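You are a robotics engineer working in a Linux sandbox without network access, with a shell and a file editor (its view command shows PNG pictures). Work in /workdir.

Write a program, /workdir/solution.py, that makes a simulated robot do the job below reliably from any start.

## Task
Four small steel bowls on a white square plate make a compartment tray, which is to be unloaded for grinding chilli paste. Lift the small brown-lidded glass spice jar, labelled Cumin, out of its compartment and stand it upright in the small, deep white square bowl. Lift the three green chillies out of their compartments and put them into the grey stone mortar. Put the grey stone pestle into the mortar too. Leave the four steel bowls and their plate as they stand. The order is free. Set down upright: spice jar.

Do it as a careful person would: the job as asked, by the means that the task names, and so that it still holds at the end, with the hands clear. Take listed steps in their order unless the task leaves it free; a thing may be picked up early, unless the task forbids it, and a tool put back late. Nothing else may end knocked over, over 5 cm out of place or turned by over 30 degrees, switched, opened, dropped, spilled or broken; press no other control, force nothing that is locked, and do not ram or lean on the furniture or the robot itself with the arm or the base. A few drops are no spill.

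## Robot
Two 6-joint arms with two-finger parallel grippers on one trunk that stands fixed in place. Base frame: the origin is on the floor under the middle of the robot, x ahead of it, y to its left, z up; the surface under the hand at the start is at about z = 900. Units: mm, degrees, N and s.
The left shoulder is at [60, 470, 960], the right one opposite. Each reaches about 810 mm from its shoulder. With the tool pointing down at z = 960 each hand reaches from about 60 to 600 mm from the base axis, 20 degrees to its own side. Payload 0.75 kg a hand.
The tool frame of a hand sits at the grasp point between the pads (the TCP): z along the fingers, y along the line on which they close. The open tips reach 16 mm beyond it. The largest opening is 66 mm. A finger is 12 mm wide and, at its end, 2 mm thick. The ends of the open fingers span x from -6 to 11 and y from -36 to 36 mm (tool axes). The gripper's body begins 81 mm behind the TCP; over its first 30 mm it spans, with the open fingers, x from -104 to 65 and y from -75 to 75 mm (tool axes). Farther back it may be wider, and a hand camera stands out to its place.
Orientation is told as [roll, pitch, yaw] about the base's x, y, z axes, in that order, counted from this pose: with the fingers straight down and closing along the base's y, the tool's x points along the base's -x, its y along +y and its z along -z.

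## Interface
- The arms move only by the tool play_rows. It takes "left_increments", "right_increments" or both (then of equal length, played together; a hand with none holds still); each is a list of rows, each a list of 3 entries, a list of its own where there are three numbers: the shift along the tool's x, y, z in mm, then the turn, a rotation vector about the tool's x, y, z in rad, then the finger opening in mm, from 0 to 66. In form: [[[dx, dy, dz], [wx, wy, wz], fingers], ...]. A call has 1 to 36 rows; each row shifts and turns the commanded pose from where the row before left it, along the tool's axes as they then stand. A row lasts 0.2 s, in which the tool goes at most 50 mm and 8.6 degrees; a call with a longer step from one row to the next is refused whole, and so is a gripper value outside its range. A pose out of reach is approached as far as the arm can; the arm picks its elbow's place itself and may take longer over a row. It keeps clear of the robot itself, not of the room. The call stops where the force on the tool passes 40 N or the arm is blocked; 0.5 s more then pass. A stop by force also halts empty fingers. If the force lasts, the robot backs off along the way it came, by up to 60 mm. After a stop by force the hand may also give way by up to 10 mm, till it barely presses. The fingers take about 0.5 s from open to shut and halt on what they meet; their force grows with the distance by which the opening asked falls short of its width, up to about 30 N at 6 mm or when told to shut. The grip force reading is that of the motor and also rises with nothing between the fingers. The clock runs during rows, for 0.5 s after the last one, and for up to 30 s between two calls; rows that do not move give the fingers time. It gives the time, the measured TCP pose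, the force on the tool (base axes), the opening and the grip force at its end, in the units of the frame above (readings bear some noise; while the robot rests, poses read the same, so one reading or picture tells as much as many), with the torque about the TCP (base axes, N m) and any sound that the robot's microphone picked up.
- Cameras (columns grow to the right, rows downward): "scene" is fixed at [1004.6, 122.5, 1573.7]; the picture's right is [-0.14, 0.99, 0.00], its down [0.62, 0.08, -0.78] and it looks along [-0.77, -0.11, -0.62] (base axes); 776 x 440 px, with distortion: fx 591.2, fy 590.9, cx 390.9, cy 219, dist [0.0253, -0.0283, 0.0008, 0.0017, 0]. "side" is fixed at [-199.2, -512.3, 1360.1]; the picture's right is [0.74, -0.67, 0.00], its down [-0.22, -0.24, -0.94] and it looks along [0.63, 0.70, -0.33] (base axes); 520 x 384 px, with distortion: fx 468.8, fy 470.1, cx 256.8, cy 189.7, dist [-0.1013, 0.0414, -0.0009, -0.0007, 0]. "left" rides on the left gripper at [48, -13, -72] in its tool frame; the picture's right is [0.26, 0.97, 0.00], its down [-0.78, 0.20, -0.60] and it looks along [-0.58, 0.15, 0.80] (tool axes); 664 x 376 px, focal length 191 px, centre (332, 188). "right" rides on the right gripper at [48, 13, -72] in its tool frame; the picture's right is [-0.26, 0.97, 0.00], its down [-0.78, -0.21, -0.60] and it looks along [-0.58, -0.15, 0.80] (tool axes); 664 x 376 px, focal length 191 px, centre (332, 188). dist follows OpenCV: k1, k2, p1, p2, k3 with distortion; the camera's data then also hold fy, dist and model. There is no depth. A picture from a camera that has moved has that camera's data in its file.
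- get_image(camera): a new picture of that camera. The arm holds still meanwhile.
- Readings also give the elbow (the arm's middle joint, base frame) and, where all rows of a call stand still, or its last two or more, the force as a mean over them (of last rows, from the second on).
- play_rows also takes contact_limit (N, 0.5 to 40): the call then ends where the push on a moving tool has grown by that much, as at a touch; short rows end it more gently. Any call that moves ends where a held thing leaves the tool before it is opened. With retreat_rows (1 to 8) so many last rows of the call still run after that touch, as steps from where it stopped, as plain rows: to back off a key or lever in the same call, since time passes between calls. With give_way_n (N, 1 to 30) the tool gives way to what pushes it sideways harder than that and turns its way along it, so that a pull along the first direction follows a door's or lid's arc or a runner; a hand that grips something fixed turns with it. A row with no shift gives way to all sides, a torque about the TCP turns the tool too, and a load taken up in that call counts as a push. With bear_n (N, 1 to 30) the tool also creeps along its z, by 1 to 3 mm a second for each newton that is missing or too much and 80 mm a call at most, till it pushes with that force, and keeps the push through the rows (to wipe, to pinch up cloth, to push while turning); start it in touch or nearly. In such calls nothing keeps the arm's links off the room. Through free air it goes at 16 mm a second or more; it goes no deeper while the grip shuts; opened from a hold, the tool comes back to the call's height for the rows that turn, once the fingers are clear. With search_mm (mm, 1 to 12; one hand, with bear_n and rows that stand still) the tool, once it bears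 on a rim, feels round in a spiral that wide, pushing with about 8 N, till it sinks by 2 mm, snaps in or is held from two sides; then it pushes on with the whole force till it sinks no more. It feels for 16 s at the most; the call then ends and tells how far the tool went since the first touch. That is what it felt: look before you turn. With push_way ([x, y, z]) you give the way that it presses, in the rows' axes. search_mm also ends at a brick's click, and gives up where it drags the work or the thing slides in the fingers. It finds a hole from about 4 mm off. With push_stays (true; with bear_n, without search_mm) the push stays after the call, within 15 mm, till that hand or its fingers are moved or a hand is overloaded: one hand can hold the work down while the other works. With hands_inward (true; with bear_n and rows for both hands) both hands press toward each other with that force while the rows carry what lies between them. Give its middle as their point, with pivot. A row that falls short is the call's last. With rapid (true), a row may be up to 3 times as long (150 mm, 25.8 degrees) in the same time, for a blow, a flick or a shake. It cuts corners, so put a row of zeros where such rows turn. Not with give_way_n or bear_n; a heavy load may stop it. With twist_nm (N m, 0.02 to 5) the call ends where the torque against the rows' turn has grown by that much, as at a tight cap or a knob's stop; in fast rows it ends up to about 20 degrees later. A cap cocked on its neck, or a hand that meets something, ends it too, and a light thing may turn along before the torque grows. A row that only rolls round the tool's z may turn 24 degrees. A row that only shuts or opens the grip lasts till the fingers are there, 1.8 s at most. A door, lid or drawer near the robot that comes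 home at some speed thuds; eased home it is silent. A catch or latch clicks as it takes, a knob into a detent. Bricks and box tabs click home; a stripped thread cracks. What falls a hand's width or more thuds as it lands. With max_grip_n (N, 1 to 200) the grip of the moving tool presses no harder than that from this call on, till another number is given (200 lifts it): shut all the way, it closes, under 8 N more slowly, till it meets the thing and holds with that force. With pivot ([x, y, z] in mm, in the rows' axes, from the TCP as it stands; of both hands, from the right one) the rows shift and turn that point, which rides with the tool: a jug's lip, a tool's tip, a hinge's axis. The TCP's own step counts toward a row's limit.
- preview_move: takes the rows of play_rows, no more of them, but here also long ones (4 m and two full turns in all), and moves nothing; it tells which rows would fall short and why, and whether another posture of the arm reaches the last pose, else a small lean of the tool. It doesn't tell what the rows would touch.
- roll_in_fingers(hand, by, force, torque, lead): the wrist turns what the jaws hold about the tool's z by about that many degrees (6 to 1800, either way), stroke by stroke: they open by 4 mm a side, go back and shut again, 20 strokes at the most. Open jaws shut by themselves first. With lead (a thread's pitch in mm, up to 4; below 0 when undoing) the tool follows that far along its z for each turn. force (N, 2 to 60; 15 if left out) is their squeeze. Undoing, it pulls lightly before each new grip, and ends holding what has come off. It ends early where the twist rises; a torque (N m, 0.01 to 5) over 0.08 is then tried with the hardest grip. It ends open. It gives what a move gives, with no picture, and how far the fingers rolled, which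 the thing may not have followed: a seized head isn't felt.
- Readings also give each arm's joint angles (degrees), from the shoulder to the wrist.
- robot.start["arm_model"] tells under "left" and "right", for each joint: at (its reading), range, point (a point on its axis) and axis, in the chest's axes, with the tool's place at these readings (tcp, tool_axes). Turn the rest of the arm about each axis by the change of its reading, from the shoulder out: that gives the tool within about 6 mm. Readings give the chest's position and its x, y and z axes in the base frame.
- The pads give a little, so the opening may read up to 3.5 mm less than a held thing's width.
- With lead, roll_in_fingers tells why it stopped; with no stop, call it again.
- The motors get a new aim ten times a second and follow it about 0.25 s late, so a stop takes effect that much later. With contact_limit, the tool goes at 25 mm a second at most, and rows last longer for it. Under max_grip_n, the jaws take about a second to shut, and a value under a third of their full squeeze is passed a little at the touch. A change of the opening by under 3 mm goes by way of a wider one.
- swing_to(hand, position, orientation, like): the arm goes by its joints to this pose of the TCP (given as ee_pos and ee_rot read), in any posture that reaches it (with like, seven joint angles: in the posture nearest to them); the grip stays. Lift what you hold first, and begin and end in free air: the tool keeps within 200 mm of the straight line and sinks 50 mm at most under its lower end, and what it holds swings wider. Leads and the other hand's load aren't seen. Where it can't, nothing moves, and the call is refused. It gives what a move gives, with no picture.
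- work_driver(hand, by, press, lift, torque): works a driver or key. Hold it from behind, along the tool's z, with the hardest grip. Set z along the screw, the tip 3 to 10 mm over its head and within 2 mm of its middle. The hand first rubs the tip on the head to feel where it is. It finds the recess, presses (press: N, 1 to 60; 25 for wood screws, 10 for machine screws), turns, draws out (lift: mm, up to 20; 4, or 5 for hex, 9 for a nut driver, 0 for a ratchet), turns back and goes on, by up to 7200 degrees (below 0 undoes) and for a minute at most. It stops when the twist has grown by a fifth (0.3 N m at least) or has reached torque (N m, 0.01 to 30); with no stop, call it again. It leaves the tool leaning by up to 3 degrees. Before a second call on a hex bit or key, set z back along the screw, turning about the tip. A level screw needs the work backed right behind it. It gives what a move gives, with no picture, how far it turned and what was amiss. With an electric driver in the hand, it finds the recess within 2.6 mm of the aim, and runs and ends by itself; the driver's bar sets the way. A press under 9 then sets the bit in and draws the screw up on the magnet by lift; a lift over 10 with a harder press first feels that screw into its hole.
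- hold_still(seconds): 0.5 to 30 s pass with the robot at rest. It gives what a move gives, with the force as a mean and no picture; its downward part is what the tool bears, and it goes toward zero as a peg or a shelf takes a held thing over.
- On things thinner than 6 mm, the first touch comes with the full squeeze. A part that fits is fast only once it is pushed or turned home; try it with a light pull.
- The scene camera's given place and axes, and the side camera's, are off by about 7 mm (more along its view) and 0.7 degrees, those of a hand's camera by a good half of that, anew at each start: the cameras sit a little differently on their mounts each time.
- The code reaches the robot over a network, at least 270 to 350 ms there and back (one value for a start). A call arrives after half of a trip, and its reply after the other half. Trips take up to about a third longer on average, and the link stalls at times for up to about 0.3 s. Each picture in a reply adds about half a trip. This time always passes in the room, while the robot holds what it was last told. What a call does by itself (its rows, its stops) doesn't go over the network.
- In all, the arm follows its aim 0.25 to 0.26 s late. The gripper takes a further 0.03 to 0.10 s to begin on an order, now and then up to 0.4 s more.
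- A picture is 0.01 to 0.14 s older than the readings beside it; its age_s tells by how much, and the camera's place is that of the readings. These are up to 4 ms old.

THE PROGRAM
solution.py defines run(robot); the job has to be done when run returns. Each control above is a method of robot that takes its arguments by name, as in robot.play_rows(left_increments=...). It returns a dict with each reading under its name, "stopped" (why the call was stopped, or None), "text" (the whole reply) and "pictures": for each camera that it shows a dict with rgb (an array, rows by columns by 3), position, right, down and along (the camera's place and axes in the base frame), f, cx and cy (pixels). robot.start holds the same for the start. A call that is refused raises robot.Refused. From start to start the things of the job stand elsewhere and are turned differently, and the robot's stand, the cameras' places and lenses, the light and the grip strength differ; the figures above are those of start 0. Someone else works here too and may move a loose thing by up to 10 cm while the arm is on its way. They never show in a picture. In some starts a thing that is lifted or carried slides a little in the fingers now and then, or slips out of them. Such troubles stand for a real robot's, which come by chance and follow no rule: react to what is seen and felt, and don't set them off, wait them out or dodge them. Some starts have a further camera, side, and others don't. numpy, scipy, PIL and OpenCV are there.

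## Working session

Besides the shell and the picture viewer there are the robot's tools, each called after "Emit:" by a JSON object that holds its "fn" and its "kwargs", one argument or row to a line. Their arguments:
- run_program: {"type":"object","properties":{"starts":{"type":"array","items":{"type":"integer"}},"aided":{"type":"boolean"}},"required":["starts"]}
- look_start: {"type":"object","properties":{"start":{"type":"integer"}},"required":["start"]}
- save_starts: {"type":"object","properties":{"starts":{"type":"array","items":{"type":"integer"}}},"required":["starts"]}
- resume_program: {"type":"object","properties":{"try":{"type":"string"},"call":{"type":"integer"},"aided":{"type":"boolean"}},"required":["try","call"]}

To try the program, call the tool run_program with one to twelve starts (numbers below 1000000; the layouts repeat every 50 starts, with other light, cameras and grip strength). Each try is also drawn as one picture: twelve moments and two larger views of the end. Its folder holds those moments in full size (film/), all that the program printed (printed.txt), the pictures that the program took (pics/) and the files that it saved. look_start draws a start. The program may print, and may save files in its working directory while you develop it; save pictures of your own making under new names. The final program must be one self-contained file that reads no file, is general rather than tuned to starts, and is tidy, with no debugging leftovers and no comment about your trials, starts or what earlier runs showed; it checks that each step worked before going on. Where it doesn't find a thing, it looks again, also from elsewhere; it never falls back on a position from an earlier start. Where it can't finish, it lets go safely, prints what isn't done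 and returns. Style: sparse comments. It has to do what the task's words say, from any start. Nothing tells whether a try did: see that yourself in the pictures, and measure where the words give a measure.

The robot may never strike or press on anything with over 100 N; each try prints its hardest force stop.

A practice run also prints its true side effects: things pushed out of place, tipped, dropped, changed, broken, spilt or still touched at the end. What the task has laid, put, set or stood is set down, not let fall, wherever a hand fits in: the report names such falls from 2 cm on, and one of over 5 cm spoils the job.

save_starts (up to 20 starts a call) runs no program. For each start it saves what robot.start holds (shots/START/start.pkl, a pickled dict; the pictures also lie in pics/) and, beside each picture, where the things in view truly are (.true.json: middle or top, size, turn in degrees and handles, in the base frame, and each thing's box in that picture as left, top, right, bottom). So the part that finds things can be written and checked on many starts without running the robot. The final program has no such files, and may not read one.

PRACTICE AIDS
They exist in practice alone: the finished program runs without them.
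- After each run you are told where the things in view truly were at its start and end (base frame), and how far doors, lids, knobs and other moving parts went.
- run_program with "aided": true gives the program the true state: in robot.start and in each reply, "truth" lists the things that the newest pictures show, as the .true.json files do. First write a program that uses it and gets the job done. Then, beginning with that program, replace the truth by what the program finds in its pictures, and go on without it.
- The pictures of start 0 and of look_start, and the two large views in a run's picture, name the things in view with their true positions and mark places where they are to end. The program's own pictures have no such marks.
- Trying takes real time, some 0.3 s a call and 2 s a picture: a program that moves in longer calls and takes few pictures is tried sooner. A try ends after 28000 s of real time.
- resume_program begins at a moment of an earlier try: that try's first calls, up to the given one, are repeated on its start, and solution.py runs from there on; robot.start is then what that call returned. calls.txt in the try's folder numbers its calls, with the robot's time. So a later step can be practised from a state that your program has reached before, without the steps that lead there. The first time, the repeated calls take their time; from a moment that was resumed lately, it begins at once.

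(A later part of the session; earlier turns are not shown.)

```bash
cd /workdir && cat src/c_eye.py src/d_see.py
```

```text
# ---------------------------------------------------------------- hand cameras

# Corners of a finger in the tool frame, y counted outward from its pad; the first five span its straight edges.
FINGER = np.array([(6.9, 0.1, 16), (-2.1, 0.1, 15.8), (-24.4, 6.1, -49.4), (17.2, 21.6, -29.9), (8.4, 0, 15.1),
                   (19, 5, -36), (-20, 7, -58), (24, 6, -42), (24, 26, -42), (23, 7, -54), (23, 27, -54),
                   (18, 7, -72), (18, 27, -72), (-20, 7, -75)])
FINGER_PARTS = ([0, 1, 2, 3, 4, 5, 6], [2, 5, 6, 7, 8, 9, 10, 11, 12, 13])
FINGER_EDGES = ((3, 4, 14), (0, 1, 4), (1, 2, 14))


class Eye:
    """A hand's camera. It calibrates its arm from the room's straight edges and itself from the fingers."""

    def __init__(self, arm):
        self.arm = arm
        picture = arm.robot.start["pictures"][arm.name]
        self.lens = np.array([48.2, 12.8 * arm.side, -72.4])
        self.axes = np.array([[-0.2562 * arm.side, 0.9666, 0], [-0.7756, -0.2056 * arm.side, -0.5968],
                              [-0.5769, -0.1529 * arm.side, 0.8024]])
        self.focal, self.middle = picture["f"], np.array([picture["cx"], picture["cy"]]) - 0.5
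        self.shift, self.skew = np.zeros(3), np.zeros(2)
        self.cast, self.white = np.zeros(3), 230.0

    def aimed_at(self, point, distance, tilt, roll=0):
        """Joint angles that show a point clear of the fingers, with the hand tilted more if it has to be."""
        sight = distance * unit(self.axes[2] - 0.52 * self.axes[1]) + self.lens
        position = np.array(point, float)
        for angle in range(tilt, 90, 4):
            for _ in range(3):
                frame = rot("ZYZ", [self.arm.bearing(position), 180 - angle, roll])
                position = point - frame @ sight
            q, reached = self.arm.inverse(position, frame)
            if reached and q[2] > 58:
                return q
        raise Setback(f"the {self.arm.name} hand cannot look that far")

    def pixels(self, in_tool, shift=None):
        q = (in_tool - self.lens - (self.shift if shift is None else shift)) @ self.axes.T
        return q[..., :2] / np.maximum(q[..., 2:], 3) * self.focal + self.middle

    def calibrate_joints(self, views, room):
        arm, edges = self.arm, []
        for view in views:
            axes, _, tool = arm.chain(view.read_joints)
            edges.append((np.c_[axes.T, tool[:, :2]], *edge_planes(view.picture, view.clear_of_fingers(14))))
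        prior = np.diag(np.radians([1, 1.5, 2, 2.5, 2.5, 3, 0.25, 0.25]) ** -2.0)
        for reach in (400, 500):
            position = arm.shoulder + [reach, 0, 0]
            axes, points, _ = arm.chain(arm.inverse(position, np.diag([-1.0, 1.0, -1.0]))[0])
            lever = np.c_[np.cross(axes, position - points).T, np.zeros((3, 2))]
            prior += lever.T @ lever / 5.0 ** 2
        x = np.zeros(8)
        for slack in np.r_[np.geomspace(0.1, 0.004, 18), [0.004] * 10]:
            hessian, gradient = prior.copy(), prior @ x
            for basis, normals, noise in edges:
                turned = normals @ spin(basis @ x).T
                nearest = room.T[np.abs(turned @ room).argmin(1)]
                miss = np.sum(turned * nearest, 1)
                slope = np.cross(turned, nearest) @ basis
                variance = noise ** 2 + slack ** 2
                weight = 1 / variance / (1 + miss ** 2 / variance / 2) ** 2
                hessian += (slope * weight[:, None]).T @ slope
                gradient += slope.T @ (weight * miss)
            x -= np.linalg.solve(hessian, gradient)
        arm.offset, self.skew = np.degrees(x[:6]), np.degrees(x[6:])

    def calibrate_mount(self, views):
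        image = cv2.GaussianBlur(np.mean([view.picture["rgb"] for view in views], (0, 3)), (0, 0), 1)
        points, tangents = [], []
        for side, (a, b, count) in product((-1, 1), FINGER_EDGES):
            corners = (FINGER + [0, (OPEN + 0.3) / 2, 0]) * [1, side, 1]
            points += list(corners[a] + np.linspace(0.1, 0.88, count)[:, None] * (corners[b] - corners[a]))
            tangents += [0.01 * side * (corners[b] - corners[a])] * count
        best = np.zeros(3)
        for span, count in ((11, 23), (1.5, 13)):
            shifts = best + lattice(*[np.linspace(-span, span, count)] * 3)[:, None]
            at = self.pixels(np.array(points), shifts)
            out = 1.5 * unit(self.pixels(np.add(points, tangents), shifts) - at)[..., ::-1] * [-1, 1]
            contrast = np.tanh((sample(image, at + out) - sample(image, at - out)) / 60)
            best = shifts[contrast.sum(1).argmax(), 0]
        self.shift = best

    def calibrate_colour(self, views):
        pixels = np.concatenate([view.picture["rgb"][view.clear_of_fingers(5) > 0][::9] for view in views])
        logs = np.log(pixels + 8.0)
        self.cast = np.median(logs - logs.mean(1, keepdims=True), 0)
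        self.white = np.clip(np.percentile(pixels.mean(1), 96), 150, 250)


def picture_axes(picture):
    return np.array([picture["right"], picture["down"], picture["along"]], float)


def edge_planes(picture, usable=None):
    """For each straight edge in a picture: the normal of its plane through the lens, and its noise."""
    grey = cv2.GaussianBlur(cv2.cvtColor(picture["rgb"], cv2.COLOR_RGB2GRAY), (0, 0), 0.6)
    detector = cv2.createLineSegmentDetector(cv2.LSD_REFINE_STD, 1.0, 0.6, 0.6)
    found = detector.detect(cv2.resize(grey, None, fx=1.5, fy=1.5, interpolation=cv2.INTER_CUBIC))[0]
    if found is None:
        return np.zeros((0, 3)), np.zeros(0)
    ends = (found.reshape(-1, 2, 2).astype(float) + 0.5) / 1.5
    length = norm(ends[:, 0] - ends[:, 1])
    keep = length > 10
    if usable is not None:
        keep &= sample(usable, ends.mean(1)) > 0.5
    matrix = np.array([[picture["f"], 0, picture["cx"]], [0, picture.get("fy", picture["f"]), picture["cy"]],
                       [0, 0, 1]], float)
    flat = cv2.undistortPoints(ends.reshape(-1, 1, 2), matrix, np.array(picture.get("dist", [0] * 5), float))
    rays = np.insert(flat.reshape(-1, 2, 2), 2, 1.0, axis=2)[keep] @ picture_axes(picture)
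    return unit(np.cross(rays[:, 0], rays[:, 1])), np.hypot(0.35 / length[keep], 0.003)


def room_frame(picture):
    """The directions of the room's walls, from a fixed camera; within its error they count as square."""
    normals, noise = edge_planes(picture)
    angles = np.arange(-45, 45, 0.25)
    miss = np.minimum(np.abs(heading(angles) @ normals.T), np.abs(heading(angles + 90) @ normals.T))
    angle = angles[(np.exp(-(miss / 0.02) ** 2) / noise).sum(1).argmax()]
    return rot("z", angle if abs(angle) > 2.5 else 0.0)


def ramp(x, low, high):
    return np.clip((x - low) / (high - low), 0, 1)


class View:
    """A hand camera's picture, placed by the latest calibration."""

    def __init__(self, eye, other_arm):
        self.eye, self.other_arm = eye, other_arm.body(other_arm.joints)
        self.picture = eye.arm.robot.get_image(camera=eye.arm.name)["pictures"][eye.arm.name]
        self.read_joints, self.read_pose, self.opening = eye.arm.read_joints, eye.arm.read_pose, eye.arm.opening
        self.place()

    def place(self):
        eye, (p0, r0) = self.eye, self.read_pose
        p1, r1 = eye.arm.corrected(self.read_joints, p0, r0)
        self.position = p1 + r1 @ (r0.T @ (self.picture["position"] - p0) + eye.shift)
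        self.axes = picture_axes(self.picture) @ r0 @ (r1 @ rot("xy", eye.skew)).T

    def project(self, points):
        q = (points - self.position) @ self.axes.T
        return q[..., :2] / np.maximum(q[..., 2:], 1e-3) * self.eye.focal + self.eye.middle

    def clear_of_fingers(self, margin):
        mask = np.ones(self.picture["rgb"].shape[:2], np.float32)
        for side, part in product((-1, 1), FINGER_PARTS):
            corners = self.eye.pixels((FINGER[part] + [0, self.opening / 2, 0]) * [1, side, 1])
            cv2.fillConvexPoly(mask, cv2.convexHull(np.round(corners).astype(np.int32)), 0)
        return cv2.erode(mask, np.ones((2 * margin + 1,) * 2, np.uint8))

    @cached_property
    def cues(self):
        """Maps from 0 to 1 of how much each pixel looks like a material; NaN where a hand is in the way."""
        rgb = cv2.GaussianBlur(self.picture["rgb"].astype(np.float32), (0, 0), 0.6)
        red, green, blue = (np.log(rgb + 8) - self.eye.cast).transpose(2, 0, 1)
        hue = (red - green) / np.maximum(red - blue, 0.05)
        grey = rgb.mean(2) / np.float32(self.eye.white)
        brown = ramp(red - blue + 0.2 * grey, 0.27, 0.47) * ramp(hue, 0.15, 0.25) * ramp(hue, 0.72, 0.62)
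        disc = cv2.getStructuringElement(cv2.MORPH_ELLIPSE, (7, 7))
        upper, lower = (cv2.morphologyEx(grey, way, disc) for way in (cv2.MORPH_CLOSE, cv2.MORPH_OPEN))
        grain = cv2.medianBlur(np.log((upper + 0.18) / (lower + 0.18)), 5)
        light = ramp(upper + 0.8 * np.minimum(grain, 0.2), 0.22, 0.75)
        glazed = cv2.dilate(ramp(lower - grain, 0.58, 0.78), np.ones((5, 5), np.uint8))
        leafy = np.minimum(green - red, 0.6 * (green - blue)) * np.exp(green / 2)
        leafy = ramp(leafy / np.maximum(0.42 * cv2.dilate(leafy, disc), 1), 0.55, 1.45)
        leafy, brown, lid = (cv2.morphologyEx(image, cv2.MORPH_CLOSE, disc[1:-1, 1:-1])
                             for image in (leafy, brown, brown * ramp(hue, 0.39, 0.46)))
        maps = {"green": leafy, "brown": brown, "lid": lid,
                "solid": np.maximum(light, brown), "white": ramp(grey, 0.4, 0.8),
                "stone": light * ramp(grain, -0.055, 0.07) * (1 - np.max([glazed, leafy, brown], 0))}
        clear = self.clear_of_fingers(3)
        for sphere in self.other_arm:
            sight = sphere[:3] - self.position
            outline = sphere[:3] + (sphere[3] + 14) * heading(np.arange(0, 360, 30)) @ frame_along(unit(sight)).T
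            if sight @ self.axes[2] > sphere[3] + 30:
                cv2.fillConvexPoly(clear, self.project(outline).astype(np.int32), 0)
        return {name: np.where(clear, image, np.nan).astype(np.float32) for name, image in maps.items()}

    def cue_at(self, name, points):
        pixels = np.clip(self.project(points), -9, 9999).astype(np.float32).reshape(-1, 2)
        table = np.resize(pixels, (len(pixels) // 1024 + 1, 1024, 2))
        values = cv2.remap(self.cues[name], table, None, cv2.INTER_LINEAR, borderValue=np.nan)
        return values.ravel()[:len(pixels)].reshape(points.shape[:-1])


# ---------------------------------------------------------------- finding things

def ring(height, radius, angles, ball=0.0):
    return [(height, radius, ball, angle) for angle in angles]


def flanks(kind, stations, shade=0.0):
    return [probe for s in stations for probe in ring(s, SHAPES[kind].width_at(s) / 2 - shade, (0, 180))]


# Points on each silhouette, by cue: a ring's height and radius, a ball rolled along it, and the
# direction round the line of sight in which the silhouette is met (90 is along the thing's axis).
PROBES = {
    "chilli": {"green": flanks("chilli", (-52, -42, -31, -20, -9, 2, 13, 23, 33, 48))
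               + ring(-56, 0, (250, 290), 3) + ring(35, 0, (40, 140), 7.5)},
    "pestle": {"stone": flanks("pestle", (-62, -46, -30, -14, 2, 18, 34, 50), shade=1.0)
               + ring(-68, 6, (230, 270, 310), 7.5) + ring(56, 0, (35, 70, 110, 145), 19.3)},
    "jar": {"lid": ring(51, 19, range(0, 181, 30)) + ring(34, 19.5, range(180, 361, 30)),
            "brown": ring(42, 19.5, (0, 180)) + ring(16, 20, (0, 180)) + ring(8, 20, (0, 180)),
            "solid": flanks("jar", (-12, -30)) + ring(-51, 21, (200, 270, 340))},
    "mortar": {"stone": ring(89, 64, range(0, 360, 12)) + ring(47, 14, range(190, 351, 16), 46)},
    "bowl": {"white": np.arange(0, 360, 12)},
}
# The cue that marks a thing, its blob's radius, the blob's station and the heights at which it may lie.
MARKS = {"chilli": ("green", 8, 15, range(908, 1005, 8)), "pestle": ("stone", 17, 40, (919,)),
         "jar": ("lid", 17, 42, range(921, 1002, 10)), "mortar": ("stone", 55, 60, (960,)),
         "bowl": ("white", 55, 56, (956,))}
UPRIGHT = np.cos(np.radians(6.5))
STANDING = np.array([1, 1, 0, 0, 0, 1, 0, 0.0])
FREEDOM = {"chilli": np.array([1, 1, 1, 1, 1, 1, 0.5, 0.5]), "pestle": np.array([1, 1, 1, 1, 1, 1, 0, 0.0]),
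           "jar": np.array([1, 1, 1, 1, 1, 1, 0, 0.0]), "mortar": STANDING, "bowl": STANDING}


def silhouette(poses, probes, viewpoint):
    """For many poses of a thing: points on its silhouette, the outward directions, and the depth of material."""
    centre, axis = poses.centre[:, None], poses.axis[:, None]
    if poses.kind == "bowl":
        corner = np.clip(heading(probes) * 75, [-47.5, -42, 0], [47.5, 42, 0])
        outward = unit(heading(probes) * 75 - corner)
        turn = poses.frame.transpose(0, 2, 1)
        return centre + (corner + 20 * outward + 56 * UP) @ turn, outward @ turn, 20.0
    height, radius, ball, angle = np.array(probes).T[..., None]
    middle = centre + height * axis
    if poses.bend.any():
        middle = middle + bow(height) * np.sum(poses.frame[..., :2] * poses.bend[..., None, :], -1)[:, None]
    sight = unit(middle - viewpoint)
    across = unit(np.cross(sight, axis))
    outward = np.cos(np.radians(angle)) * across + np.sin(np.radians(angle)) * np.cross(across, sight)
    spoke = unit(outward - np.sum(outward * axis, -1, keepdims=True) * axis)
    return middle + radius * spoke + ball * outward, outward, radius + ball


def evidence(poses, view, slack):
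    """For many poses: how well the silhouette is borne out, and how much of it is in view, both per probe."""
    contrasts = []
    for cue, probes in PROBES[poses.kind].items():
        points, outward, depth = silhouette(poses, probes, view.position)
        margin = slack + 1.2 * norm(points - view.position)[..., None] / view.eye.focal
        inside = view.cue_at(cue, points - np.minimum(margin, depth) * outward)
        lacking = 0 if cue == "stone" else 0.5 * (1 - inside)
        contrasts.append(inside - view.cue_at(cue, points + margin * outward) - lacking)
    contrasts = np.concatenate(contrasts, 1)
    return np.nansum(contrasts, 1) / contrasts.shape[1], np.isfinite(contrasts).mean(1)


def support(poses, views, slack):
    """Evidence summed over views. A view that speaks against a pose counts as nothing: it may be obstructed."""
    return sum(np.maximum(evidence(poses, view, slack), 0)
               * min((300 / norm(poses.centre.mean(0) - view.position)) ** 2, 2) for view in views)


def match(poses, views, slack):
    contrast, seen = support(poses, views, slack)
    return contrast / (seen + 0.4)


def judge(thing, view):
    """How well the visible part of a thing matches a view, and how much of it that is."""
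    contrast, seen = np.ravel(evidence(thing.varied(np.zeros((1, 8))), view, 2.0))
    return contrast / max(seen, 0.1), seen


def refine(thing, views, spread, slack=3.0, loyalty=0.002):
    """Fit a pose to the views by the cross-entropy method. `spread` holds the ways and amounts it may be off."""
    views = [view for view in views if judge(thing, view)[1] > 0.2]
    if not views:
        return thing, 0.0
    ways = np.diag(spread)[spread > 0] if spread.ndim == 1 else spread
    mean, root = np.zeros(len(ways)), np.eye(len(ways))
    random = np.random.default_rng(0)
    loyalty *= support(thing[None], views, slack)[1]
    for shrink in np.geomspace(1, 0.08, 9):
        trials = mean + random.standard_normal((30 * len(ways), len(ways))) @ root.T
        scores = support(thing.varied(trials @ ways), views, slack * shrink)[0] - loyalty * np.sum(trials ** 2, 1)
        elite = trials[np.argsort(-scores)[:len(trials) // 8]] - mean
        root = np.linalg.cholesky(elite.T @ elite / len(elite) + (0.15 * shrink) ** 2 * np.eye(len(ways)))
        mean = mean + elite.mean(0)
    return thing.varied(mean @ ways), match(thing.varied(mean[None] @ ways), views, 1.5)[0]


def blobs(kind, views, count):
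    """Places where the views agree on a patch of the thing's colour and size."""
    cue, radius, _, heights = MARKS[kind]
    cell = 4 if radius < 10 else 6
    xs, ys = np.arange(200, 760, cell), np.arange(-520, 520, cell)
    points = lattice(heights, xs, ys)[:, [1, 2, 0]]
    total, seen = 0.0, 0.7
    for view in views:
        values = view.cue_at(cue, points)
        total, seen = total + np.nan_to_num(values), seen + np.isfinite(values)
    volume = (total / seen).reshape(len(heights), len(xs), len(ys))
    inner, outer = (gaussian_filter(volume, np.array([0, k, k]) * radius / cell) for k in (0.55, 1.3))
    response = (inner - outer) * inner
    reach = int(max(radius, 24) / cell) | 1
    peaks = np.flatnonzero((response == maximum_filter(response, (5, reach, reach))) & (response > 0.01))
    return points[peaks[np.argsort(-response.ravel()[peaks])[:count]]]


def find(kind, views, count=1):
    """Search the whole counter; returns up to `count` separate things with their scores, best first."""
    station = MARKS[kind][2]
    if kind in ("mortar", "bowl"):
        options = lattice(range(0, 180 if kind == "bowl" else 1, 12), *[range(-18, 19, 9)] * 2, [-station])
        frames, offsets = rot("z", options[:, :1]), options[:, 1:]
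    else:
        slopes = {"chilli": range(-40, 41, 20), "pestle": [2], "jar": (0, 25, 50, 70, 90)}[kind]
        slides = {"chilli": (-12, 5, 22), "pestle": range(-15, 101, 14), "jar": [0]}[kind]
        azimuth, slope, slide = lattice(range(0, 360, 10), slopes, slides).T
        frames = frame_along(heading(azimuth, slope))
        offsets = frames[..., 2] * (slide[:, None] - station)
    slack = min(MARKS[kind][1] / 2, 8)
    rough = []
    for point in blobs(kind, views, 8 + 4 * count):
        poses = Thing(kind, point + offsets, frames)
        best = poses[support(poses, views, slack)[0].argmax()]
        rough.append((best, match(best[None], views, slack)[0]))
    rough = sorted(rough, key=lambda pair: -pair[1])[:2 + 2 * count]
    spread = 7 * (STANDING if kind == "pestle" else FREEDOM[kind])
    return separate([fit_either_way(thing, views, spread, slack) for thing, score in rough if score > 0.12])


def fit_either_way(thing, views, spread, slack):
    fits = [refine(thing, views, spread, slack)]
    if thing.kind in ("chilli", "pestle"):
        fits.append(refine(fits[0][0].reversed(), views, spread, slack))
    elif thing.kind == "jar" and fits[0][0].axis[2] > UPRIGHT:
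        return Thing("jar", fits[0][0].point(25) - 25 * UP), fits[0][1]
    return max(fits, key=lambda pair: support(pair[0].varied(np.zeros((1, 8))), views, 0.5)[0])


def find_inside(kind, mortar, views):
    """Rods that stand in the mortar and lean on its rim, with their scores."""
    azimuth, slope, aside, out = lattice(range(0, 360, 8), range(30, 81, 10), range(-24, 25, 12), range(20, 81, 10)).T
    axes = -heading(azimuth, slope)
    girth = SHAPES[kind].width_at(-20) / 2
    rest = mortar.centre + 52 * heading(azimuth + aside) + 89 * UP + girth * heading(azimuth, slope + 90)
    poses = Thing(kind, rest - (SHAPES[kind].low + out[:, None]) * axes, frame_along(axes))
    gap = mortar.distance(poses.point(55)) - SHAPES[kind].width_at(55) / 2
    poses = poses[(gap > -3) & (gap < 20) & (poses.point(55)[:, 2] > COUNTER + 15)]
    scores, fits = match(poses, views, 3.0), []
    for _ in range(5 if kind == "chilli" else 2):
        best = poses[scores.argmax()]
        scores[norm(poses.point(-35) - best.point(-35)) < 14] = -1
        fits.append(refine(best, views, 3 * FREEDOM[kind]))
    return separate(fits)


def separate(fits):
    kept = []
    for thing, score in sorted(fits, key=lambda pair: -pair[1]):
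        if all(np.percentile(other.distance(thing.surface()), 35) > 6 for other, _ in kept):
            kept.append((thing, score))
    return kept


def align(arms, landmarks, views):
    """Shift the arms' models so that both hands see the landmarks at the same places."""
    slopes, misses = [], []
    for (index, thing), view in product(enumerate(landmarks, len(arms)), views):
        if judge(thing, view)[1] < 0.7:
            continue
        seen = refine(thing, [view], np.array([9, 9, 0, 0, 0, 0, 0, 0.0]), 7)[0]
        if judge(seen, view)[0] > 0.35:
            across = frame_along(unit(seen.centre + MARKS[thing.kind][2] * seen.axis - view.position))[:, :2].T
            signs = np.zeros(len(arms) + len(landmarks))
            signs[[arms.index(view.eye.arm), index]] = 1, -1
            slopes.append(np.kron(signs, across))
            misses.append(across @ (thing.centre - seen.centre))
    if not slopes:
        return
    doubt = np.ravel([(5, 5, 1.5)] * len(arms) + [(50, 50, 10 if t.kind == "jar" else 1.5) for t in landmarks])
    fit = least_squares(lambda x: np.r_[(np.array(slopes) @ x - misses).ravel() / 2, x / doubt], 0 * doubt,
                        loss="soft_l1", f_scale=1.5)
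    for arm, shift in zip(arms, fit.x.reshape(-1, 3)):
        arm.displace(shift)
```

```bash
cd /workdir && cat src/e_plan.py
```

```text
# ---------------------------------------------------------------- planning

CLUTTER = COUNTER + 40  # low dishes may stand anywhere, so only fingers go beneath this height
STATIONS = {"chilli": (-10, -20, 5, 20, -32), "pestle": (-18, -32), "jar": (12, 0, 42)}
PINCH = {"chilli": (2.0, 0.0, 6.0), "pestle": (2.0, 0.0, 2.0), "jar": (2.0, 0.0, 3.0)}
CONTAINER = {"jar": "bowl", "chilli": "mortar", "pestle": "mortar"}


def clearance(spheres, positions, frames, obstacles, floor):
    """The least gap between the hand, at each of the given tool poses, and its surroundings."""
    points = positions[:, None] + spheres[:, :3] @ frames.transpose(0, 2, 1)
    gaps = points[..., 2] - floor
    for thing in obstacles:
        near = np.all(np.abs(points - thing.centre) < max(thing.shape.radius, thing.shape.high) + 55, -1)
        gaps[near] = np.minimum(gaps[near], thing.distance(points[near]))
    return (gaps - spheres[:, 3]).min(1)


def gape(kind, station):
    return min(OPEN, SHAPES[kind].width_at(station) + (17 if kind == "chilli" else 24))


def holds(arm, poses, costs, station, pinch, obstacles, tilts, leans=(0,), slant=None, floor=COUNTER):
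    """All sound ways to hold a rod at the given poses, with its `station` at the tool point `pinch`.

    Returns their costs, slants and joint angles. The slant is the angle from the tool's x to the rod's axis.
    """
    index, tilt, lean, flip = lattice(np.arange(len(costs)), tilts, leans, (-1, 1)).T
    rods = poses[index.astype(int)]
    bearing = arm.bearing(rods.point(station))
    z = unit(heading(bearing, tilt - 90) + np.tan(np.radians(lean))[:, None] * heading(bearing + 90))
    y = flip[:, None] * unit(np.cross(z, rods.axis) + 1e-6 * heading(bearing + 90))
    frame = np.stack([np.cross(y, z), y, z], -1)
    along = np.einsum("ni,nij->nj", rods.axis, frame)
    angle = np.degrees(np.arctan2(along[:, 2], along[:, 0]))
    keep = np.abs(along[:, 2]) < 0.87 if slant is None else np.abs((angle - slant + 180) % 360 - 180) < 2
    if not keep.any():
        return np.zeros(0), np.zeros(0), np.zeros((0, 6))
    cost, angle, frame = costs[index[keep].astype(int)], angle[keep], frame[keep]
    position = rods[keep].point(station) - frame @ pinch
    spheres = hand_spheres(arm.side, gape(poses.kind, station))
    tips = position[:, 2] + (frame[:, 2] @ spheres[spheres[:, 2] > 7, :3].T).min(1)
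    shortfall = np.maximum(floor + 1 - tips, 0)
    position = position + shortfall[:, None] * UP
    q, keep = arm.inverse(position, frame)
    keep &= shortfall < 8
    cost = (cost + shortfall + (q[:, 3] / 20) ** 2 + (np.maximum(60 - q[:, 2], 0) / 5) ** 2
            + (q[:, 5] / 90) ** 2 + (frame[:, 2, 1] / 0.22) ** 2)
    floors = np.where(spheres[:, 2] < -75, CLUTTER, COUNTER - 12)
    gap, chilli_gap = (clearance(spheres, position[keep], frame[keep],
                                 [thing for thing in obstacles if (thing.kind == "chilli") == light], floors)
                       for light in (False, True))
    cost = cost[keep] + 0.3 * np.maximum(12 - gap, 0) ** 2 + 0.08 * np.maximum(8 - chilli_gap, 0) ** 2
    return [values[gap > 0] for values in (cost, angle[keep], q[keep])]


def goals(arm, kind, container, contents):
    """Poses, with their costs, in which a thing may be let go in its container."""
    if kind == "jar":
        shifts = lattice((0, -6, 6), (0, -6, 6), [51.0])
        return (Thing(kind, container.centre + shifts @ container.frame.T, [np.eye(3)] * len(shifts)),
                2 * norm(shifts[:, :2]))
    slopes, ends, rest = ((53, 60, 67, 75), (60, -60), 22) if kind == "chilli" else ((48, 56, 64, 74, 85), [56], 46)
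    slope, end, swing, ahead, aside, lift = lattice(slopes, ends, (-60, -30, 0, 30, 60, 180), (-14, 0, 14),
                                                    (-14, 0, 14), (0, 7, 15)).T
    azimuth = arm.bearing(container.centre) + swing
    down = heading(azimuth, -slope)
    feet = ahead[:, None] * heading(azimuth) + aside[:, None] * heading(azimuth + 90) + (rest + lift)[:, None] * UP
    poses = Thing(kind, container.centre + feet - np.abs(end)[:, None] * down,
                  frame_along(np.sign(end)[:, None] * down))
    stations = np.arange(-50, 51, 10)
    points = np.array([poses.point(s) for s in stations])
    girth = np.array([[SHAPES[kind].width_at(s) / 2] for s in stations])
    rim_gap = np.where(points[..., 2] > COUNTER + 65, container.distance(points) - girth, 50).min(0)
    costs = 0.8 * lift + np.where(rim_gap > 2, (rim_gap - 2) / 8, (2 - rim_gap) / 1.5) ** 2 + 12 * (end < 0)
    for other in contents:
        costs += (np.maximum(girth - other.distance(points), 0).max(0) / 7) ** 2
    best = np.concatenate([np.argsort(np.where((end == e) & (slope == s), costs, np.inf))[:40]
                           for e, s in product(ends, slopes)])
    return poses[best], costs[best]


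def resting_places(kind, obstacles):
    """For each of twelve directions: a pose, with its cost, lying on the free counter between the arms."""
    x, y, azimuth = lattice(range(270, 451, 30), range(-120, 241, 30), range(0, 360, 30)).T
    poses = Thing(kind, np.c_[x, y, 0 * x + COUNTER + SHAPES[kind].radius - 2], frame_along(heading(azimuth)))
    points = np.array([poses.point(s) for s in (-60, 0, 60)])
    room = np.min([thing.distance(points).min(0) - 45 * (thing.kind == "compartment") for thing in obstacles], 0)
    costs = (np.maximum(70 - room, 0) / 8) ** 2 + (y / 100) ** 2
    best = costs.reshape(-1, 12).argmin(0) * 12 + np.arange(12)
    return poses[best], costs[best]


def grasps(arm, thing, station, obstacles):
    floor = max(COUNTER, thing.surface()[:, 2].min() - (12 if thing.centre[2] > COUNTER + 36 else 2))
    cost, slant, q = holds(arm, thing[None], np.zeros(1), station, PINCH[thing.kind], obstacles,
                           np.arange(-42, 80, 4), np.arange(-42, 43, 6), floor=floor)
    return cost + (np.sin(np.radians(slant)) / 0.3) ** 2, slant, q


def plan_pick(arm, thing, places, obstacles):
    """The best grasp that also allows one of the places, as (cost, station, joint angles)."""
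    best = np.inf, None, None
    for rank, station in enumerate(STATIONS[thing.kind]):
        pick_cost, pick_slant, q = grasps(arm, thing, station, obstacles)
        pick_cost += rank * (6 if thing.kind == "jar" else 1.5)
        if pick_cost.min(initial=np.inf) >= best[0]:
            continue
        put_cost, put_slant, _ = holds(arm, *places, station, PINCH[thing.kind], obstacles, np.arange(-10, 92, 4))
        if thing.kind != "jar":  # the heavier end droops once the rod is lifted
            pick_slant = pick_slant + 0.35 * (8 - station) * np.cos(np.radians(pick_slant))
        mismatch = np.abs((pick_slant[:, None] - put_slant + 180) % 360 - 180)
        total = np.where(mismatch < 2.5, put_cost, np.inf).min(1, initial=np.inf) + pick_cost
        if total.min() < best[0]:
            best = total.min(), station, q[total.argmin()]
    return best


def plan_place(arm, places, obstacles):
    """Joint angles that bring the load, as it sits in the fingers, to the best of the places; or None."""
    load = arm.load
    station = np.clip((PINCH[load.kind] - load.centre) @ load.axis, -45, 45)
    slant = np.degrees(np.arctan2(load.axis[2], load.axis[0]))
    for give in (0, 4, -4, 8, -8, 12, -12):
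        cost, _, q = holds(arm, *places, station, load.centre + station * load.axis, obstacles,
                           np.arange(-20, 96, 2), slant=slant + give)
        if len(cost):
            return q[(cost + norm(q - arm.joints) / 20).argmin()]
    return None


def is_placed(thing, container):
    if thing.kind == "jar":
        x, y, z = container.local(thing.point(-51))
        return thing.axis[2] > UPRIGHT and max(abs(x), abs(y)) < 32 and z < 16
    lowest = min((container.local(thing.point(s)) for s in (-50, 50)), key=lambda point: point[2])
    return norm(lowest[:2]) < 52 and lowest[2] < 76 and norm(container.local(thing.centre)[:2]) < 52


def juts_from(container, thing):
    x, y, z = container.local(thing.centre)
    return np.hypot(x, y) < 60 or (np.hypot(x, y) < 125 and z > 40 and abs(thing.axis[2]) > 0.3)
```

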